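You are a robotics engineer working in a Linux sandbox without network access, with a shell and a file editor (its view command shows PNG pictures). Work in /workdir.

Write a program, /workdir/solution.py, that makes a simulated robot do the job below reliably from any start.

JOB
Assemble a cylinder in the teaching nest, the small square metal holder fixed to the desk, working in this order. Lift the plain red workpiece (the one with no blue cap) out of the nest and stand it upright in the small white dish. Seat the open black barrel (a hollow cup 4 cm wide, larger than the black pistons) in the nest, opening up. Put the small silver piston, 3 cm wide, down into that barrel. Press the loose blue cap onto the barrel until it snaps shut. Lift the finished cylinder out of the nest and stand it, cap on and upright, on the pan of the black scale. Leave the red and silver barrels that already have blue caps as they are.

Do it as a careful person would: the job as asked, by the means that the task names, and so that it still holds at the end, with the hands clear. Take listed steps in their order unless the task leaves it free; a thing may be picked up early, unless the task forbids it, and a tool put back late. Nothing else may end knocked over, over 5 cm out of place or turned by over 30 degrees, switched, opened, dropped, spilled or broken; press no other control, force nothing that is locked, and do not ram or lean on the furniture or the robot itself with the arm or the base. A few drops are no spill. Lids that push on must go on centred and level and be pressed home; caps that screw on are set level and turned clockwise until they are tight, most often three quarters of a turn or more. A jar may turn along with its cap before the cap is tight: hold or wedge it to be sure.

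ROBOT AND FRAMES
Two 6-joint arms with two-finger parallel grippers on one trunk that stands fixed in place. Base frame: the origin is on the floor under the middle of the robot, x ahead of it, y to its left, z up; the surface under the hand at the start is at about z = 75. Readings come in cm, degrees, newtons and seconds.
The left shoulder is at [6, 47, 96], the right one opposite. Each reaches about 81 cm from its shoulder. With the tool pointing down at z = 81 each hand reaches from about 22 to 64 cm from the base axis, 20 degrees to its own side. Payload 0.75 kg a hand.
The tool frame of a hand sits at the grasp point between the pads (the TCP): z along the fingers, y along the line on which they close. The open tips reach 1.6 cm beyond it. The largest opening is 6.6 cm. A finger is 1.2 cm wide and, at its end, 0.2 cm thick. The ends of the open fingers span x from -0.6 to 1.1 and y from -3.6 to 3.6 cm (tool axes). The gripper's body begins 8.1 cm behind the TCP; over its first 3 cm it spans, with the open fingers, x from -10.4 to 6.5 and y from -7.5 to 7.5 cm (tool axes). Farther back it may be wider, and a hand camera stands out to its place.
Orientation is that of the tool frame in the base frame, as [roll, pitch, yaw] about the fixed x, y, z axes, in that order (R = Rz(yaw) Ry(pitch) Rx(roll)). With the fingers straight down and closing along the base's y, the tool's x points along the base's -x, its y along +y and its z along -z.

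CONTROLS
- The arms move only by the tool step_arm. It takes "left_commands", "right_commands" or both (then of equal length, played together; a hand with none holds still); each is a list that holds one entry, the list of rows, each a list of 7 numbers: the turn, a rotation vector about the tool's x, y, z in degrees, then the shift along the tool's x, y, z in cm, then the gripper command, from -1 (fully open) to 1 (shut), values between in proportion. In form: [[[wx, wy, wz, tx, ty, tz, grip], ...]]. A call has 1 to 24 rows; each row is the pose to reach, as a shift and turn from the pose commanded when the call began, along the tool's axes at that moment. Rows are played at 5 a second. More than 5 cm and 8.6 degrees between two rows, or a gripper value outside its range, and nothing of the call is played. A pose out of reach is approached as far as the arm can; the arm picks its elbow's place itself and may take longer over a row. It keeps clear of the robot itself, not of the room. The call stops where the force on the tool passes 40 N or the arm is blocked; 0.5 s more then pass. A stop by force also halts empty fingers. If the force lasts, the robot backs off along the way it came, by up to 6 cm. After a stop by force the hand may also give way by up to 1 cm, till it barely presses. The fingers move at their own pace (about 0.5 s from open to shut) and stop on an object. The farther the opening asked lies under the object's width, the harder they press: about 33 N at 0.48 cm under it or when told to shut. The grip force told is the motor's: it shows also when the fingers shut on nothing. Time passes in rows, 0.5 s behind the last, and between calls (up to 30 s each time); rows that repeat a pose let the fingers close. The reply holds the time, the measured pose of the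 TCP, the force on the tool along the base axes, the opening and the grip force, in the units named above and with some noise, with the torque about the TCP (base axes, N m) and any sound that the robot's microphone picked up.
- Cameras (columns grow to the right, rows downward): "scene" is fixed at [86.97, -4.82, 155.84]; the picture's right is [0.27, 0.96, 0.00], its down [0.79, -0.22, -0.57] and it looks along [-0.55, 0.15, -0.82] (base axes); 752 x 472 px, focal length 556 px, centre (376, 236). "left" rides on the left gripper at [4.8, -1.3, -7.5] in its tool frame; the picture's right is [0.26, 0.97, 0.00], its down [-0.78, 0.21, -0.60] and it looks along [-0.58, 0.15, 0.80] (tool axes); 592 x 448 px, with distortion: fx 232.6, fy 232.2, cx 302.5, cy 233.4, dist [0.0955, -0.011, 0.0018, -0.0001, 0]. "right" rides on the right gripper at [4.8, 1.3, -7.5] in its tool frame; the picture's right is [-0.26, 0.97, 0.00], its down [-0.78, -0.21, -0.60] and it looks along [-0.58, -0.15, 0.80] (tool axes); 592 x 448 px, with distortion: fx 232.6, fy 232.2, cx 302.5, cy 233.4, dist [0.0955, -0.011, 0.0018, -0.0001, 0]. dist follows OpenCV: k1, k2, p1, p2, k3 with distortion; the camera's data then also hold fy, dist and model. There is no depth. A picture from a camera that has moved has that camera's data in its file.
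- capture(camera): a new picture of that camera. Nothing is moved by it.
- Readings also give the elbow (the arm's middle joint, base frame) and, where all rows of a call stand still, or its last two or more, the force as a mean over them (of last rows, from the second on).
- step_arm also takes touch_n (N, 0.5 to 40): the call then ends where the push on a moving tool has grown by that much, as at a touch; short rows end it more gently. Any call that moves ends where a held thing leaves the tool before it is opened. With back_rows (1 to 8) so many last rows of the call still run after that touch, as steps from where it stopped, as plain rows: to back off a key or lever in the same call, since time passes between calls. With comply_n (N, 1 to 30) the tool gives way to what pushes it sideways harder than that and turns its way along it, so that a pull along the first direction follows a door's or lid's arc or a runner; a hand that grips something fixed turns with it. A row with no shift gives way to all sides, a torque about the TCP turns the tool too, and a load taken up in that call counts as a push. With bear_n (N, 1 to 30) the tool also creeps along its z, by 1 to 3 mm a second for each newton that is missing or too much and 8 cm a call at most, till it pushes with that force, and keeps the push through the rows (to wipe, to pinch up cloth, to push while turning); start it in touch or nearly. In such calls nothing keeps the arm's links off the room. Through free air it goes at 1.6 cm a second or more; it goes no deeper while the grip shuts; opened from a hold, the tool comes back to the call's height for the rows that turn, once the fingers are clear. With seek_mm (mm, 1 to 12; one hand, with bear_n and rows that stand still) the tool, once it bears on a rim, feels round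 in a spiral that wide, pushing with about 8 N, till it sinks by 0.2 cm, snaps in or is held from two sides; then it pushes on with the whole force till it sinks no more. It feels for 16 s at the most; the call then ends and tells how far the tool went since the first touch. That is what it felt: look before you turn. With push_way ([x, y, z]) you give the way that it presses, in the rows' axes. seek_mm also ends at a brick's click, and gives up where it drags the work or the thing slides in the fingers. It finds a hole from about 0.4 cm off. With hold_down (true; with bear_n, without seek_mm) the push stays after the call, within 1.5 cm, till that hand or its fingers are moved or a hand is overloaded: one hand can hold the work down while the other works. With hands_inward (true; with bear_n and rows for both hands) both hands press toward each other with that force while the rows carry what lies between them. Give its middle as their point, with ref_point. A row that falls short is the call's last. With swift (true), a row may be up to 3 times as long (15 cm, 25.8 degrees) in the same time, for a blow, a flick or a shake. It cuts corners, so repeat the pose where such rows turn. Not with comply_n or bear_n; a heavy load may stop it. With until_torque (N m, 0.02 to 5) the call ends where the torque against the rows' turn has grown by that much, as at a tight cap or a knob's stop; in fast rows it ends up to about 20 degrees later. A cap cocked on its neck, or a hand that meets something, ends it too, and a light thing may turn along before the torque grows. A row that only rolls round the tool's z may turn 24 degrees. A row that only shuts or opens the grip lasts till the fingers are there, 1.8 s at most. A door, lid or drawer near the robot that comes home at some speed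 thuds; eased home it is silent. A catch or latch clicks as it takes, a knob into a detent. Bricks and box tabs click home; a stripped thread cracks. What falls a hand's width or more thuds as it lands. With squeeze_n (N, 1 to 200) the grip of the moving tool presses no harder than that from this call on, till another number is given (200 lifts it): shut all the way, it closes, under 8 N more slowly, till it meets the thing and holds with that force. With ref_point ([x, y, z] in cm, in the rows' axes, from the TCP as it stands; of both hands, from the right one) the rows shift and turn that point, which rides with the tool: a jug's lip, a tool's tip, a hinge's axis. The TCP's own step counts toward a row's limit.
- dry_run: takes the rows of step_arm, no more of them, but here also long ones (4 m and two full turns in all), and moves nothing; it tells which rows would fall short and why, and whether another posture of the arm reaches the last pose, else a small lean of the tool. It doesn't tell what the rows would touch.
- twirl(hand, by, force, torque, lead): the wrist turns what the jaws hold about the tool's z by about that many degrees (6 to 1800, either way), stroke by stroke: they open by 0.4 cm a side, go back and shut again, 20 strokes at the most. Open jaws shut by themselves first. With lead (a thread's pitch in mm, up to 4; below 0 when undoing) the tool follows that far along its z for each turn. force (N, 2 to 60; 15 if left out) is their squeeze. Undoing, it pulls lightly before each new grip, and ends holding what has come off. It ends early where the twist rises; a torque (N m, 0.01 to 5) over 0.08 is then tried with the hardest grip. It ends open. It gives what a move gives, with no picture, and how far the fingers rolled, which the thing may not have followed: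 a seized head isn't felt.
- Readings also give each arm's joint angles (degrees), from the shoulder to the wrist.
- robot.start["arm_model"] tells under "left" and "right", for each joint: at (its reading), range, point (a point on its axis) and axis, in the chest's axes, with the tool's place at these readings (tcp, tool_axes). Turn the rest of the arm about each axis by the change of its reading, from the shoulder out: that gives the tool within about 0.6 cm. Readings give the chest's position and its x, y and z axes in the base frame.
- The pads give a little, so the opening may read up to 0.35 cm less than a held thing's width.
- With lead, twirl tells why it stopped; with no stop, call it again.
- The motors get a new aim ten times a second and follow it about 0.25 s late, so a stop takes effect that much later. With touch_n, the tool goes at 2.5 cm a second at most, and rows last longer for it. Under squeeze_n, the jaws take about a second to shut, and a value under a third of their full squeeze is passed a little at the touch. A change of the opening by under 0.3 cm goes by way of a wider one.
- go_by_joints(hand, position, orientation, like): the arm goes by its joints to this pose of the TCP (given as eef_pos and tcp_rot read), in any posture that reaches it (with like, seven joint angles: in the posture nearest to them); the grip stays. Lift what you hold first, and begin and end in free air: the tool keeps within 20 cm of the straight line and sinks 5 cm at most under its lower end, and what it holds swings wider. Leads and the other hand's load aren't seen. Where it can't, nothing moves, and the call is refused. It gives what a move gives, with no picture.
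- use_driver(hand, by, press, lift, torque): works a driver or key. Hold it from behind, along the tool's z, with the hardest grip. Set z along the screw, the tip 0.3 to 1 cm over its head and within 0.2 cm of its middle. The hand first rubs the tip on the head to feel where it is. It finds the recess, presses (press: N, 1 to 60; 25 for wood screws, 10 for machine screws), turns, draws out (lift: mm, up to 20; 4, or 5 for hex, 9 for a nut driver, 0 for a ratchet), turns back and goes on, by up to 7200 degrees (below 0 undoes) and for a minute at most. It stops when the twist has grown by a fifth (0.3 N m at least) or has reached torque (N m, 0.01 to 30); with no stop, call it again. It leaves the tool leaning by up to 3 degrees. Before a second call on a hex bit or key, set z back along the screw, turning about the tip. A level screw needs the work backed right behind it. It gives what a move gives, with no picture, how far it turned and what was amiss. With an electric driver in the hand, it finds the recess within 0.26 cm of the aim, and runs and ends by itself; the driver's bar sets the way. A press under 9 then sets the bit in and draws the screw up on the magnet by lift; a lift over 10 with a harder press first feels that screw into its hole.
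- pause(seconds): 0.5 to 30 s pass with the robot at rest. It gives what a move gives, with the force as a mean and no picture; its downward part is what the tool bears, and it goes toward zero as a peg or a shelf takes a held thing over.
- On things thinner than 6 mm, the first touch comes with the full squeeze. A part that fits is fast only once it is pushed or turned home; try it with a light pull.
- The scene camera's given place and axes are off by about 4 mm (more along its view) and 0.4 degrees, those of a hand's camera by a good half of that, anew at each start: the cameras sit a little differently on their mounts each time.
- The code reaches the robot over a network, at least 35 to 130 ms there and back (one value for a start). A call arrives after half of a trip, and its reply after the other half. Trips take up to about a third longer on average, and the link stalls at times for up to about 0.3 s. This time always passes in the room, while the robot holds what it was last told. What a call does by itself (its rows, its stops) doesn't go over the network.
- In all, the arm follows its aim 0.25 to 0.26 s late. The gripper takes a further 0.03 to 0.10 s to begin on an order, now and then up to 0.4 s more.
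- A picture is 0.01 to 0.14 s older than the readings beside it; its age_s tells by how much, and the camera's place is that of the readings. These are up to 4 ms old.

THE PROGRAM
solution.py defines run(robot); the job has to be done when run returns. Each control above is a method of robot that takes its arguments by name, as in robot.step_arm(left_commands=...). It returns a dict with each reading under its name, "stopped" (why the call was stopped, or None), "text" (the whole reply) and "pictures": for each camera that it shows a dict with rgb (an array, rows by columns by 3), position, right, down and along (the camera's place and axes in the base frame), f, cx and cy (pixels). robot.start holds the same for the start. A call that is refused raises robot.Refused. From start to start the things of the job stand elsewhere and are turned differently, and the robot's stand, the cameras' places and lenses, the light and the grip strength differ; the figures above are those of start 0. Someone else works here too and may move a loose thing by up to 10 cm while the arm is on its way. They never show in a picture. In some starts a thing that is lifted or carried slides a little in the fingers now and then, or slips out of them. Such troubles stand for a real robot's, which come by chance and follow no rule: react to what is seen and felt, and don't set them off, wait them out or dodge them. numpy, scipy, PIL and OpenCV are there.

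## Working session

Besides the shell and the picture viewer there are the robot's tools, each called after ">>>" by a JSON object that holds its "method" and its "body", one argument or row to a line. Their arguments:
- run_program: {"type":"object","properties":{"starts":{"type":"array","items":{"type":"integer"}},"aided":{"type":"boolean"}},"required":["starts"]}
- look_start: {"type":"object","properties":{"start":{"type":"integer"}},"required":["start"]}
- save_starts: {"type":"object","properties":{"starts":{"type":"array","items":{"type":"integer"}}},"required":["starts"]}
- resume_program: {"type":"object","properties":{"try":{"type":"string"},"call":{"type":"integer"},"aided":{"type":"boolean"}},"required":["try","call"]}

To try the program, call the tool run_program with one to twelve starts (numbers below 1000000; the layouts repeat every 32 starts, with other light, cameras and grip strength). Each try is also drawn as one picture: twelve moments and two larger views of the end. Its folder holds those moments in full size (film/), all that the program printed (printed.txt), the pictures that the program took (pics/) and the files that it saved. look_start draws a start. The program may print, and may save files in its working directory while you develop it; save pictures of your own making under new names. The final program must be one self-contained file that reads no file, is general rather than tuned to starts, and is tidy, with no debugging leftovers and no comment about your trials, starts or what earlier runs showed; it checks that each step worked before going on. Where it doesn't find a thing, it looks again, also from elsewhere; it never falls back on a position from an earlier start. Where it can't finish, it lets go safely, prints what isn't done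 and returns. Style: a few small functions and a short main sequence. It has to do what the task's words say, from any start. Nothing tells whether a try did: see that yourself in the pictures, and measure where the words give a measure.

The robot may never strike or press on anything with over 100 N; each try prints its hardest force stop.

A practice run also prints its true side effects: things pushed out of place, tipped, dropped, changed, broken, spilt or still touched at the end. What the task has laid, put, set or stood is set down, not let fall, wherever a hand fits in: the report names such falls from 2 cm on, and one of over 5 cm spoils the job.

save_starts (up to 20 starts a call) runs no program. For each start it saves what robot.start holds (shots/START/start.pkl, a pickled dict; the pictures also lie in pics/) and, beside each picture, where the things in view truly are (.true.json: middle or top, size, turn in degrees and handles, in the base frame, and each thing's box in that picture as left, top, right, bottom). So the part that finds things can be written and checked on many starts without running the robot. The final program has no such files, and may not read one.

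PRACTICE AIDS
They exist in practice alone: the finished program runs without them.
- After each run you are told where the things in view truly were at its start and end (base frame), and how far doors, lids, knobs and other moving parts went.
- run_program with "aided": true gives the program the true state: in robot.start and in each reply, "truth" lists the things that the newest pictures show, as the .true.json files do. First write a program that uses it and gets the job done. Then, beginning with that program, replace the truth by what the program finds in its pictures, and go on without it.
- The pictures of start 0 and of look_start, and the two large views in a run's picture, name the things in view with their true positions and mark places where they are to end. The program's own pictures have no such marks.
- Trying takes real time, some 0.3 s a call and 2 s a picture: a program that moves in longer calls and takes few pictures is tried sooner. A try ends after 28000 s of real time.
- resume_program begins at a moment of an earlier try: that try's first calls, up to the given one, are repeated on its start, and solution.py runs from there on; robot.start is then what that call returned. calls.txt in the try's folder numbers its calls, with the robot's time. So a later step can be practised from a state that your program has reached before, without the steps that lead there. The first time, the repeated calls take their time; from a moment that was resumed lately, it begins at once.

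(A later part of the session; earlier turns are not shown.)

View /workdir/tmp/z.png

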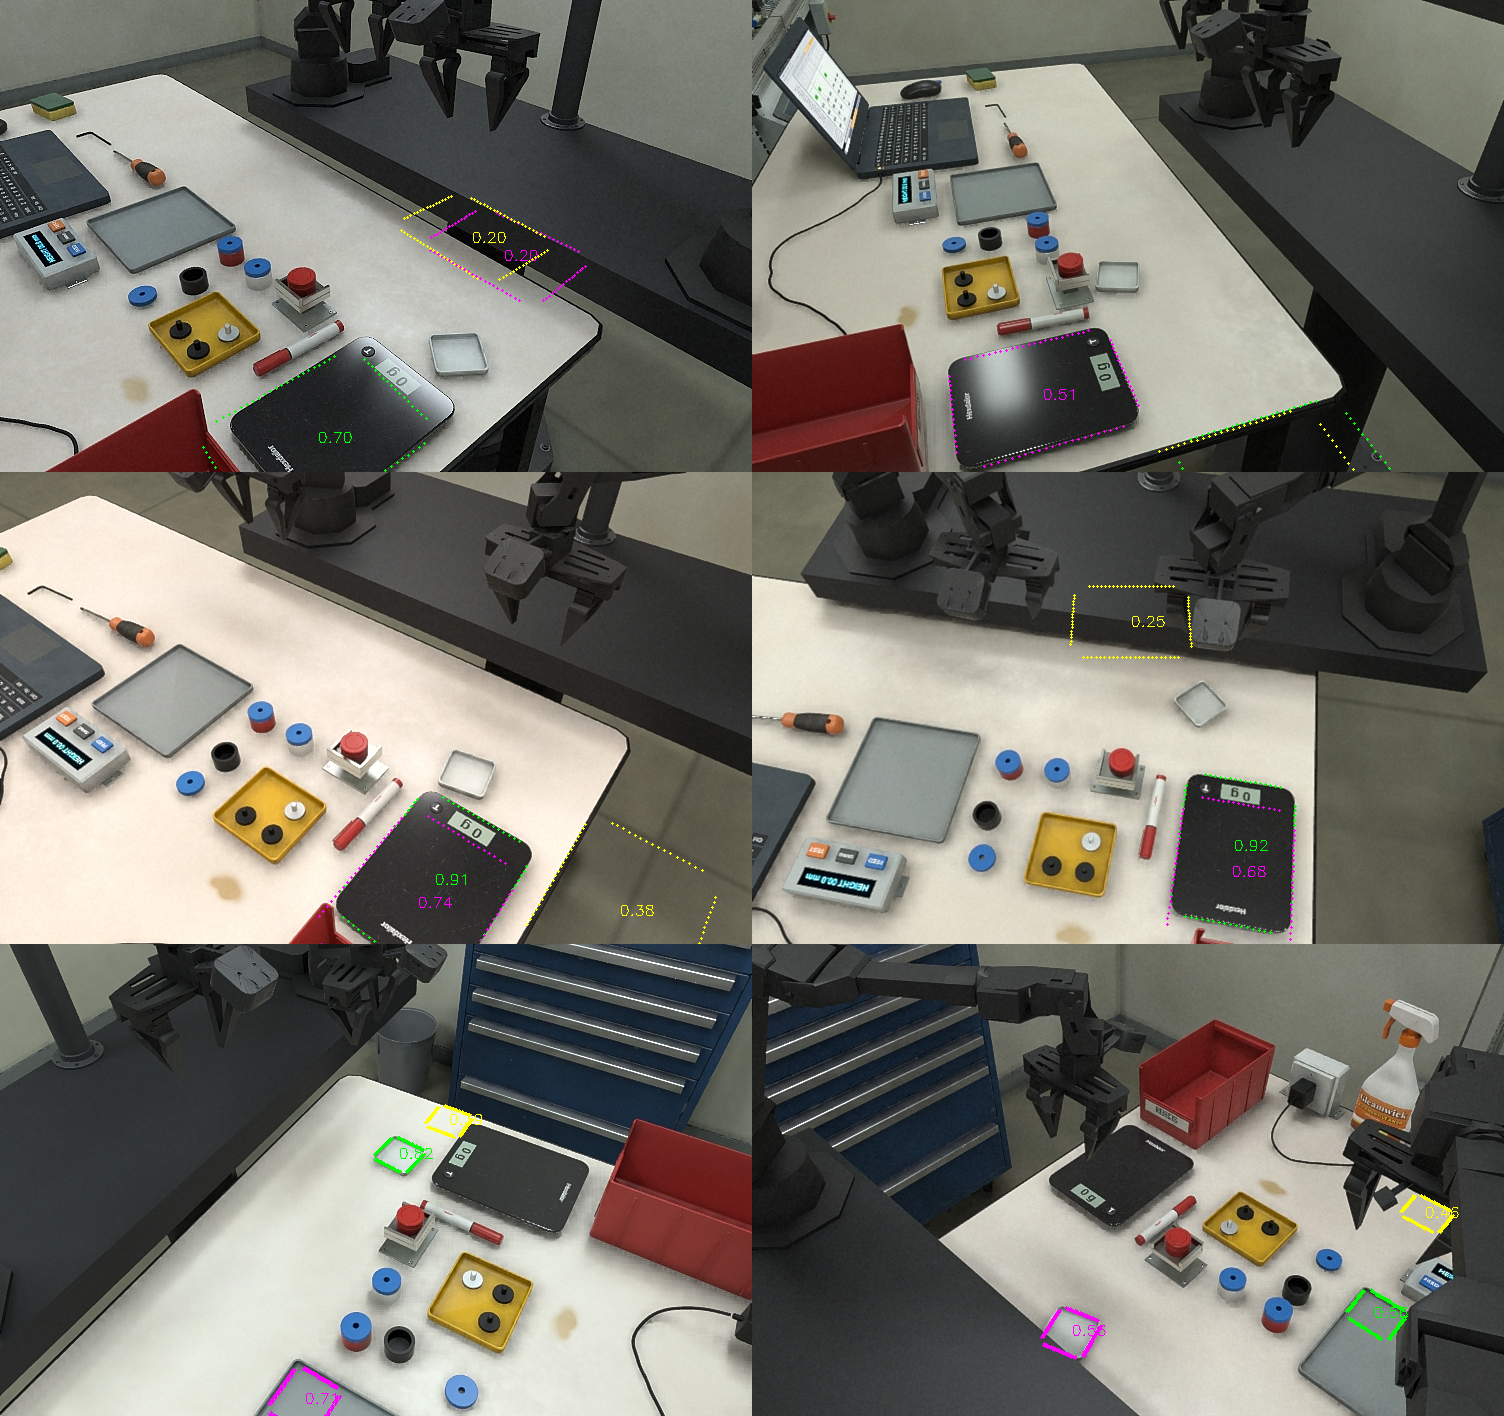

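```bash
cd /workdir && ls dev dev/old tmp && cat dev/build.sh dev/hook.py dev/c1_geom.py
```

```text
dev:
base.py
build.sh
c1_geom.py
c2_arm.py
c3_view.py
c4_things.py
e1.py
e2.py
e3.py
e4.py
e5.py
hook.py
kin.py
load.py
old
vis.py
x_common.py

dev/old:
c2_arm.py
c3_view.py

tmp:
a1.py
a10.py
a2.py
a3.py
a4.py
a5.py
a6.py
a7.py
a8.py
a9.py
b1.py
b10.py
b2.py
b3.py
b4.py
b5.py
b6.py
b7.py
b8.py
b9.py
c1.py
c2.py
c3.py
c4.py
d1.py
d2.py
m0.png
m1.png
m2.png
mosaic.py
y.png
z.png
zoom.py
#!/bin/bash
cd /workdir; cat dev/c[0-9]_*.py dev/hook.py "$@" > solution.py; python3 -m py_compile solution.py


# ---------------- dev hooks
import pickle as _pk, time as _t
LOG = []
class Spy:
    def __init__(s, robot):
        s._r = robot; s.start = robot.start; s.Refused = robot.Refused; s.truth = robot.start.get("truth")
        if "RESUME" in globals():
            import glob
            old = _pk.load(open(glob.glob(f"/workdir/runs/{RESUME[0]}*/log.pkl")[0], "rb"))
            s.start = dict(old[0]["r"]); s.now = robot.pause(seconds=0.5)
        LOG.append(dict(call="start", kw={}, r=dict(s.start)))
    def __getattr__(s, name):
        f = getattr(s._r, name)
        def g(**kw):
            r = f(**kw)
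            if "truth" in r: s.truth = r["truth"]
            LOG.append(dict(call=name, kw=kw, r=dict(r)))
            return r
        return g
    def true(s, name, key="centre"):
        return [t for t in s.truth if t["name"] == name and key in t]
def note(*a):
    NOTES.write(f"[{len(LOG) - 1}] " + " ".join(str(np.round(x, 2)) if isinstance(x, (np.ndarray, float, np.floating)) else str(x) for x in a) + "\n"); NOTES.flush()
def dev(main):
    def run(robot):
        global NOTES
        NOTES = open("notes.txt", "w")
        np.set_printoptions(suppress=True, linewidth=200)
        try: main(Spy(robot))
        finally: _pk.dump(LOG, open("log.pkl", "wb"))
    return run
"""Assemble a cylinder in the teaching nest and stand it on the scale.

Things are found in the scene picture and then measured from close by with the camera of the
hand that works on them, so that the errors of the arm's readings cancel. Units: cm, degrees.
"""
from dataclasses import dataclass, field
from functools import cached_property

import cv2
import numpy as np
from scipy.spatial.transform import Rotation

UP = np.array([0.0, 0.0, 1.0])
DESK = 75.0
OPEN = 6.6                               # widest gap of the fingers
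PINCH = np.array([0.3, 0.0, 1.1])        # middle of the fingertips' pads, tool frame


class Trouble(Exception):
    """A step did not work."""


# ---------------------------------------------------------------- geometry

def unit(v):
    return v / np.linalg.norm(v, axis=-1, keepdims=True)


def turn(rotvec):
    return Rotation.from_rotvec(rotvec, degrees=True).as_matrix()


def rotvec(R):
    return Rotation.from_matrix(R).as_rotvec(degrees=True)


def swing(a, b):
    """The smallest turn that takes direction a to direction b."""
    return Rotation.align_vectors([b], [a])[0].as_matrix()


def angle(a, b):
    return np.degrees(np.arccos(np.clip(unit(a) @ unit(b), -1, 1)))


def grid(*axes):
    return np.stack(np.meshgrid(*axes, indexing="ij"), -1)


@dataclass
class Pose:
    p: np.ndarray
    R: np.ndarray = field(default_factory=lambda: np.eye(3))

    def __matmul__(self, other):
        if isinstance(other, Pose):
            return Pose(self @ other.p, self.R @ other.R)
        return np.asarray(other) @ self.R.T + self.p

    def __add__(self, shift):
        return Pose(self.p + shift, self.R)

    @property
    def inv(self):
        return Pose(-self.p @ self.R, self.R.T)

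    @property
    def axis(self):
        return self.R[:, 2]


def leaning(heading, lean):
    """Tool axes with the fingers closing level and leaning from straight down toward heading."""
    return turn([0, 0, heading]) @ turn([0, 180 - lean, 0])


def in_fingers(points, gap, margin):
    """Which points (tool frame) lie in the two wedge-shaped fingers."""
    x, y, back = points[..., 0], np.abs(points[..., 1]) - gap / 2, 1.6 - points[..., 2]
    return ((back > -margin) & (back < 6.5) & (y > -margin) & (y < 0.28 + 0.45 * back + margin)
            & (x > -0.16 - 0.33 * back - margin) & (x < 0.8 + 0.25 * back + margin))
```

```bash
cd /workdir && cat dev/c2_arm.py dev/c3_view.py
```

```text
# ---------------------------------------------------------------- arms

class Arm:
    """One arm, moved by its joints so that the friction of each can be made up for."""

    JOINTS = [0, 1, 3, 4, 5, 6]
    STIFFNESS = np.array([0.75, 4.6, 4.0, 0.18, 0.65, 0.18])     # N m for each degree that a joint gives

    def __init__(self, robot, name):
        self.robot, self.name = robot, name
        start, model = robot.start, robot.start["arm_model"][name]
        chest = Pose(np.array(start["chest position"]), np.array(start["chest axes"]).T)
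        self.zero = np.array(model["at"])[self.JOINTS]
        self.limits = np.array(model["range"])[self.JOINTS].T
        self.points = chest @ np.array(model["point"])[self.JOINTS]
        self.axes = unit(np.array(model["axis"])[self.JOINTS] @ chest.R.T)
        self.home = Pose(chest @ model["tcp"], turn(rotvec(chest.R @ np.array(model["tool_axes"]).T)))
        self.shoulder = self.points[1]
        # How far each joint's command must lead it to turn it forward and backward.
        self.lead = np.array([[0.15, -0.3, 0.2, 0.2, 0.15, 0.25], [-0.15, -2.7, -0.6, -0.2, -0.5, -0.2]])
        self.opening = OPEN
        self.read(start)
        self.command = None
        self.mount = self.pose.inv @ camera_pose(start["pictures"][name])
        self.mount_error = None
        self.backdrop = 0

    def forward(self, q):
        """Tool pose and Jacobian at joint angles q."""
        link, points, axes = Pose(np.zeros(3)), [], []
        for point, axis, R in zip(self.points, self.axes, turn(self.axes * (q - self.zero)[:, None])):
            points.append(link @ point)
            axes.append(link.R @ axis)
            link = link @ Pose(point - R @ point, R)
        tool = link @ self.home
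        return tool, np.c_[np.radians(np.cross(axes, tool.p - points)), axes].T

    def inverse(self, pose, q):
        """Joint angles near q that reach the pose."""
        q = np.array(q, float)
        for _ in range(60):
            at, jacobian = self.forward(q)
            miss = np.r_[pose.p - at.p, rotvec(pose.R @ at.R.T)]
            if np.abs(miss).max() < 1e-3:
                return q
            step = np.linalg.solve(jacobian.T @ jacobian + 1e-5 * np.eye(6), jacobian.T @ miss)
            q += step * min(1, 10 / np.abs(step).max())
        raise Trouble(f"the {self.name} arm does not reach {pose.p.round(1)}")

    def read(self, reply):
        self.reply = reply
        self.gap = reply[f"{self.name}_finger_gap"]
        self.pose = Pose(np.array(reply[f"{self.name}_eef_pos"]),
                         Rotation.from_euler("xyz", reply[f"{self.name}_tcp_rot"], degrees=True).as_matrix())
        self.q = self.inverse(self.pose, np.array(reply[f"{self.name}_joint angles"])[self.JOINTS])

    def anchor(self):
        """Command the arm to where it stands, so that the commanded pose is known."""
        pose = self.pose
        self.read(self.robot.go_by_joints(
            hand=self.name, position=pose.p.tolist(), like=self.reply[f"{self.name}_joint angles"],
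            orientation=Rotation.from_matrix(pose.R).as_euler("xyz", degrees=True).tolist()))
        self.command = pose

    def play(self, path, **options):
        """Command the joint angles of path, one a row."""
        if self.command is None:
            self.anchor()
        poses = [self.command]
        for q in path:
            poses += between(poses[-1], self.forward(q)[0], 4.5, 8.0)
        for first in range(1, len(poses), 24):
            steps = [poses[first - 1].inv @ pose for pose in poses[first:first + 24]]
            rows = [[*rotvec(s.R).tolist(), *s.p.tolist(), 1 - 2 * self.opening / OPEN] for s in steps]
            self.read(self.robot.step_arm(**{f"{self.name}_commands": [rows]}, **options))
            if self.reply["stopped"]:
                self.command = None
                raise Trouble(f"the {self.name} arm was stopped: {self.reply['stopped']}")
        self.command = poses[-1]

    def move(self, *poses, pace=2.0, learn=True):
        """Go through the poses on straight lines, at pace cm a row, and come to rest."""
        path, last = [self.q], self.pose
        for pose in poses:
            for step in between(last, pose, pace, 6.0):
                q = self.inverse(step, path[-1])
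                path += list(np.linspace(path[-1], q, 2 + int(np.abs(q - path[-1])[:3].max() / (2 * pace)))[1:])
            last = pose
        path = np.array(path)
        way = np.tanh(np.diff(path, axis=0) / 0.03)
        middle, half = self.lead.mean(0), (self.lead[0] - self.lead[1]) / 2
        rows = path[1:] + middle + half * way
        self.play([path[0] + middle + half * way[0], *rows, rows[-1], rows[-1], rows[-1], path[-1] + middle])
        if learn:
            miss = np.clip(path[-1] - self.q, -0.5, 0.5)
            self.lead += 0.6 * miss * np.array([way[-1] > 0.7, way[-1] < -0.7])
            self.lead[0] = np.maximum(self.lead[0], self.lead[1] + 0.1)

    def settle(self, pose, within=0.1, tries=6):
        """Move to the pose and correct till the readings are that near it."""
        for _ in range(tries):
            self.move(pose, pace=1.0)
            if np.linalg.norm(self.pose @ PINCH - pose @ PINCH) < within:
                return

    def grip(self, opening):
        self.opening = opening
        self.play([self.q + self.lead.mean(0)] * 4)

    def look(self):
        """A picture of the hand's camera; it also renews the tool's pose."""
        picture = self.robot.capture(camera=self.name)["pictures"][self.name]
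        self.pose = camera_pose(picture) @ self.mount.inv
        self.q = self.inverse(self.pose, self.q)
        if self.gap > OPEN - 0.1:
            self.backdrop = np.maximum(self.backdrop, picture["rgb"])
        view = View(picture, self.pose, self.gap)
        if self.mount_error is not None:
            view.pose = view.pose + self.pose.R @ self.mount_error
        return view


def between(a, b, length, degrees):
    """Poses on the way from a to b, at most that far apart; the last is b."""
    spin = rotvec(b.R @ a.R.T)
    count = int(max(np.linalg.norm(b.p - a.p) / length, np.linalg.norm(spin) / degrees)) + 1
    return [Pose(a.p + (b.p - a.p) * k / count, turn(spin * k / count) @ a.R) for k in range(1, count + 1)]


# ---------------------------------------------------------------- pictures

def camera_pose(picture):
    return Pose(np.array(picture["position"], float),
                turn(rotvec(np.column_stack([picture[k] for k in ("right", "down", "along")]))))


def sample(image, pixels):
    """The image's values at an array of pixel positions."""
    flat = np.clip(pixels, -1e4, 1e4).astype(np.float32).reshape(-1, pixels.shape[-2], 2)
    values = cv2.remap(image, flat, None, cv2.INTER_CUBIC, borderMode=cv2.BORDER_REPLICATE)
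    return values.reshape(pixels.shape[:-1] + image.shape[2:])


class View:
    """A picture with its camera's model and with what stands in the way."""

    def __init__(self, picture, pose=None, tool=None, gap=OPEN):
        self.picture, self.pose, self.tool, self.gap = picture, pose or camera_pose(picture), tool, gap
        rgb = picture["rgb"].astype(np.float32)
        grey = rgb.min(2)
        low, high = np.percentile(grey, [85, 97])
        self.rgb = rgb / rgb[(grey >= low) & (grey <= high)].mean(0)      # the desk is white
        self.light = self.rgb ** 2.2
        self.grain = 0.004 + np.median(np.linalg.norm(np.diff(cv2.blur(self.rgb, (1, 3)), axis=1), axis=2))
        self.free = np.pad(np.ones(np.array(grey.shape) - 6, np.float32), 3)

    def project(self, points):
        c, q = self.picture, self.pose.inv @ points
        x, y = np.moveaxis(np.clip(q[..., :2] / np.maximum(q[..., 2:], 0.01), -2, 2), -1, 0)
        k1, k2, p1, p2, k3 = c.get("dist", np.zeros(5))
        r2 = x * x + y * y
        gain = 1 + r2 * (k1 + r2 * (k2 + r2 * k3))
        return np.stack([(x * gain + 2 * p1 * x * y + p2 * (r2 + 2 * x * x)) * c["f"] + c["cx"],
                         (y * gain + p1 * (r2 + 2 * y * y) + 2 * p2 * x * y) * c.get("fy", c["f"]) + c["cy"]], -1)

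    def cover(self, part, pose):
        """Leave out the piece of the picture that this part fills."""
        rings = [circle(radius + 0.15, z)[:, :3] for radius, *ends in part.bodies for z in ends]
        cv2.fillConvexPoly(self.free, cv2.convexHull(self.project(pose @ np.vstack(rings)).astype(np.int32)), 0)
        return self

    def shows(self, points):
        """Which points lie in the free part of the picture and not behind the fingers."""
        shown = sample(self.free, self.project(points)) > 0.5
        if self.tool is not None:
            eye = self.tool.inv @ self.pose.p
            rays = self.tool.inv @ points - eye
            for z in np.arange(-4.5, 1.65, 0.2):
                reach = (z - eye[2]) / np.maximum(rays[..., 2:], 0.01)
                shown &= ~(in_fingers(eye + reach * rays, self.gap, 0.1) & (reach[..., 0] < 0.97))
        return shown

    def edges(self, points, tangents, contrast, reach):
        """For each point of an outline, the nearby edge: its pixel, its normal and how clear it is."""
        pixels = self.project(points)
        along = unit(self.project(points + 0.01 * tangents) - pixels + 1e-9)
        normals = along[:, ::-1] * [1, -1]
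        offsets = np.arange(-reach - 1.75, reach + 1.8, 0.25)
        line = pixels[:, None] + offsets[:, None] * normals[:, None]
        offsets = offsets[3:-3]

        def steps(image):
            profile = sum(sample(image, line + side * along[:, None]) for side in (-1, 0, 1)) / 3
            step = profile[:, 6:] - profile[:, :-6]
            return np.where(contrast == 0, np.linalg.norm(step, axis=2), np.maximum(0, contrast * step.sum(2) / 1.7))

        # Only in linear light does an edge lie at the same place whatever is behind it.
        top = steps(self.light)
        left, right = np.roll(top, 2, 1), np.roll(top, -2, 1)
        places = offsets + (right - left) / np.maximum(4 * (2 * top - left - right), 1e-9)
        peak = (np.abs(places - offsets) < 0.2) & (top > left) & (np.abs(offsets) <= reach)
        strength = peak * steps(self.rgb) / self.grain
        best = np.arange(len(points)), np.argmax(strength * (1 - 0.6 * (offsets / reach) ** 2), 1)
        shift = np.clip(places[best], -reach, reach)
        return pixels + shift[:, None] * normals, normals, np.clip((strength[best] - 1.5) / 4, 0, 1)


def fit(view, outline, pose, shift=3.0, tilt=6.0, reaches=(5, 3.5, 2.5, 1.5, 1.5)):
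    """Fit outline(eye) to the picture's edges, starting from pose, which is good to about shift
    and tilt. Returns the pose and the share of the outline that lies on an edge."""
    guess, doubt = pose, np.r_[np.broadcast_to(shift, 3), np.broadcast_to(tilt, 3)]
    for reach in reaches:
        marks = outline(pose.inv @ view.pose.p)
        shown = view.shows(pose @ marks[:, :3])
        if shown.mean() < 0.25:
            return pose, 0.0
        local, tangents, contrast = np.split(marks[shown], [3, 6], axis=1)
        found, normals, trust = view.edges(pose @ local, tangents @ pose.R.T, contrast, reach)

        def misses(p):
            return ((view.project(p @ local) - found) * normals).sum(1)

        def nudged(d):
            return Pose(pose.p + d[:3], turn(d[3:]) @ pose.R)

        slope = np.array([(misses(nudged(d)) - misses(pose)) / 0.01 for d in 0.01 * np.eye(6)]).T
        for _ in range(4):
            miss = misses(pose)
            weight = trust / (1 + (miss / (0.25 * reach)) ** 2) / (0.6 * reach) ** 2
            drift = np.r_[pose.p - guess.p, rotvec(pose.R @ guess.R.T)]
            pose = nudged(-np.linalg.solve(slope.T @ (slope * weight[:, None]) + np.diag(doubt ** -2.0),
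                                           slope.T @ (weight * miss) + drift / doubt ** 2))
    return pose, np.mean(np.sqrt(trust) / (1 + (misses(pose) / 0.6) ** 4))


# An outline has a row for each of its points: place, tangent, and +1 or -1 where it is
# known that the picture is lighter or darker on its left.

def lines(*corners, spacing=0.15, contrast=0):
    """The outline that runs straight from corner to corner."""
    rows = []
    for a, b in zip(np.array(corners[:-1], float), np.array(corners[1:], float)):
        count = max(2, round(np.linalg.norm(b - a) / spacing))
        rows += [[*(a + (b - a) * k / (count + 1)), *unit(b - a), contrast] for k in range(1, count + 1)]
    return np.array(rows)


def circle(radius, z, angles=np.radians(np.arange(0, 360, 3)), contrast=0):
    """The outline of a level circle at these angles (radians)."""
    cos, sin, one = np.cos(angles), np.sin(angles), np.ones_like(angles)
    return np.c_[radius * cos, radius * sin, z * one, -sin, cos, 0 * one, contrast * one]


def rectangle(x, y, z, corner, **options):
    """The straight sides of a level rectangle with these half widths and round corners."""
    sides = [[corner - x, -y, z], [x - corner, -y, z]], [[x, corner - y, z], [x, y - corner, z]]
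    return np.vstack([lines(*np.array(side) * [flip, flip, 1], **options) for side in sides for flip in (1, -1)])
```

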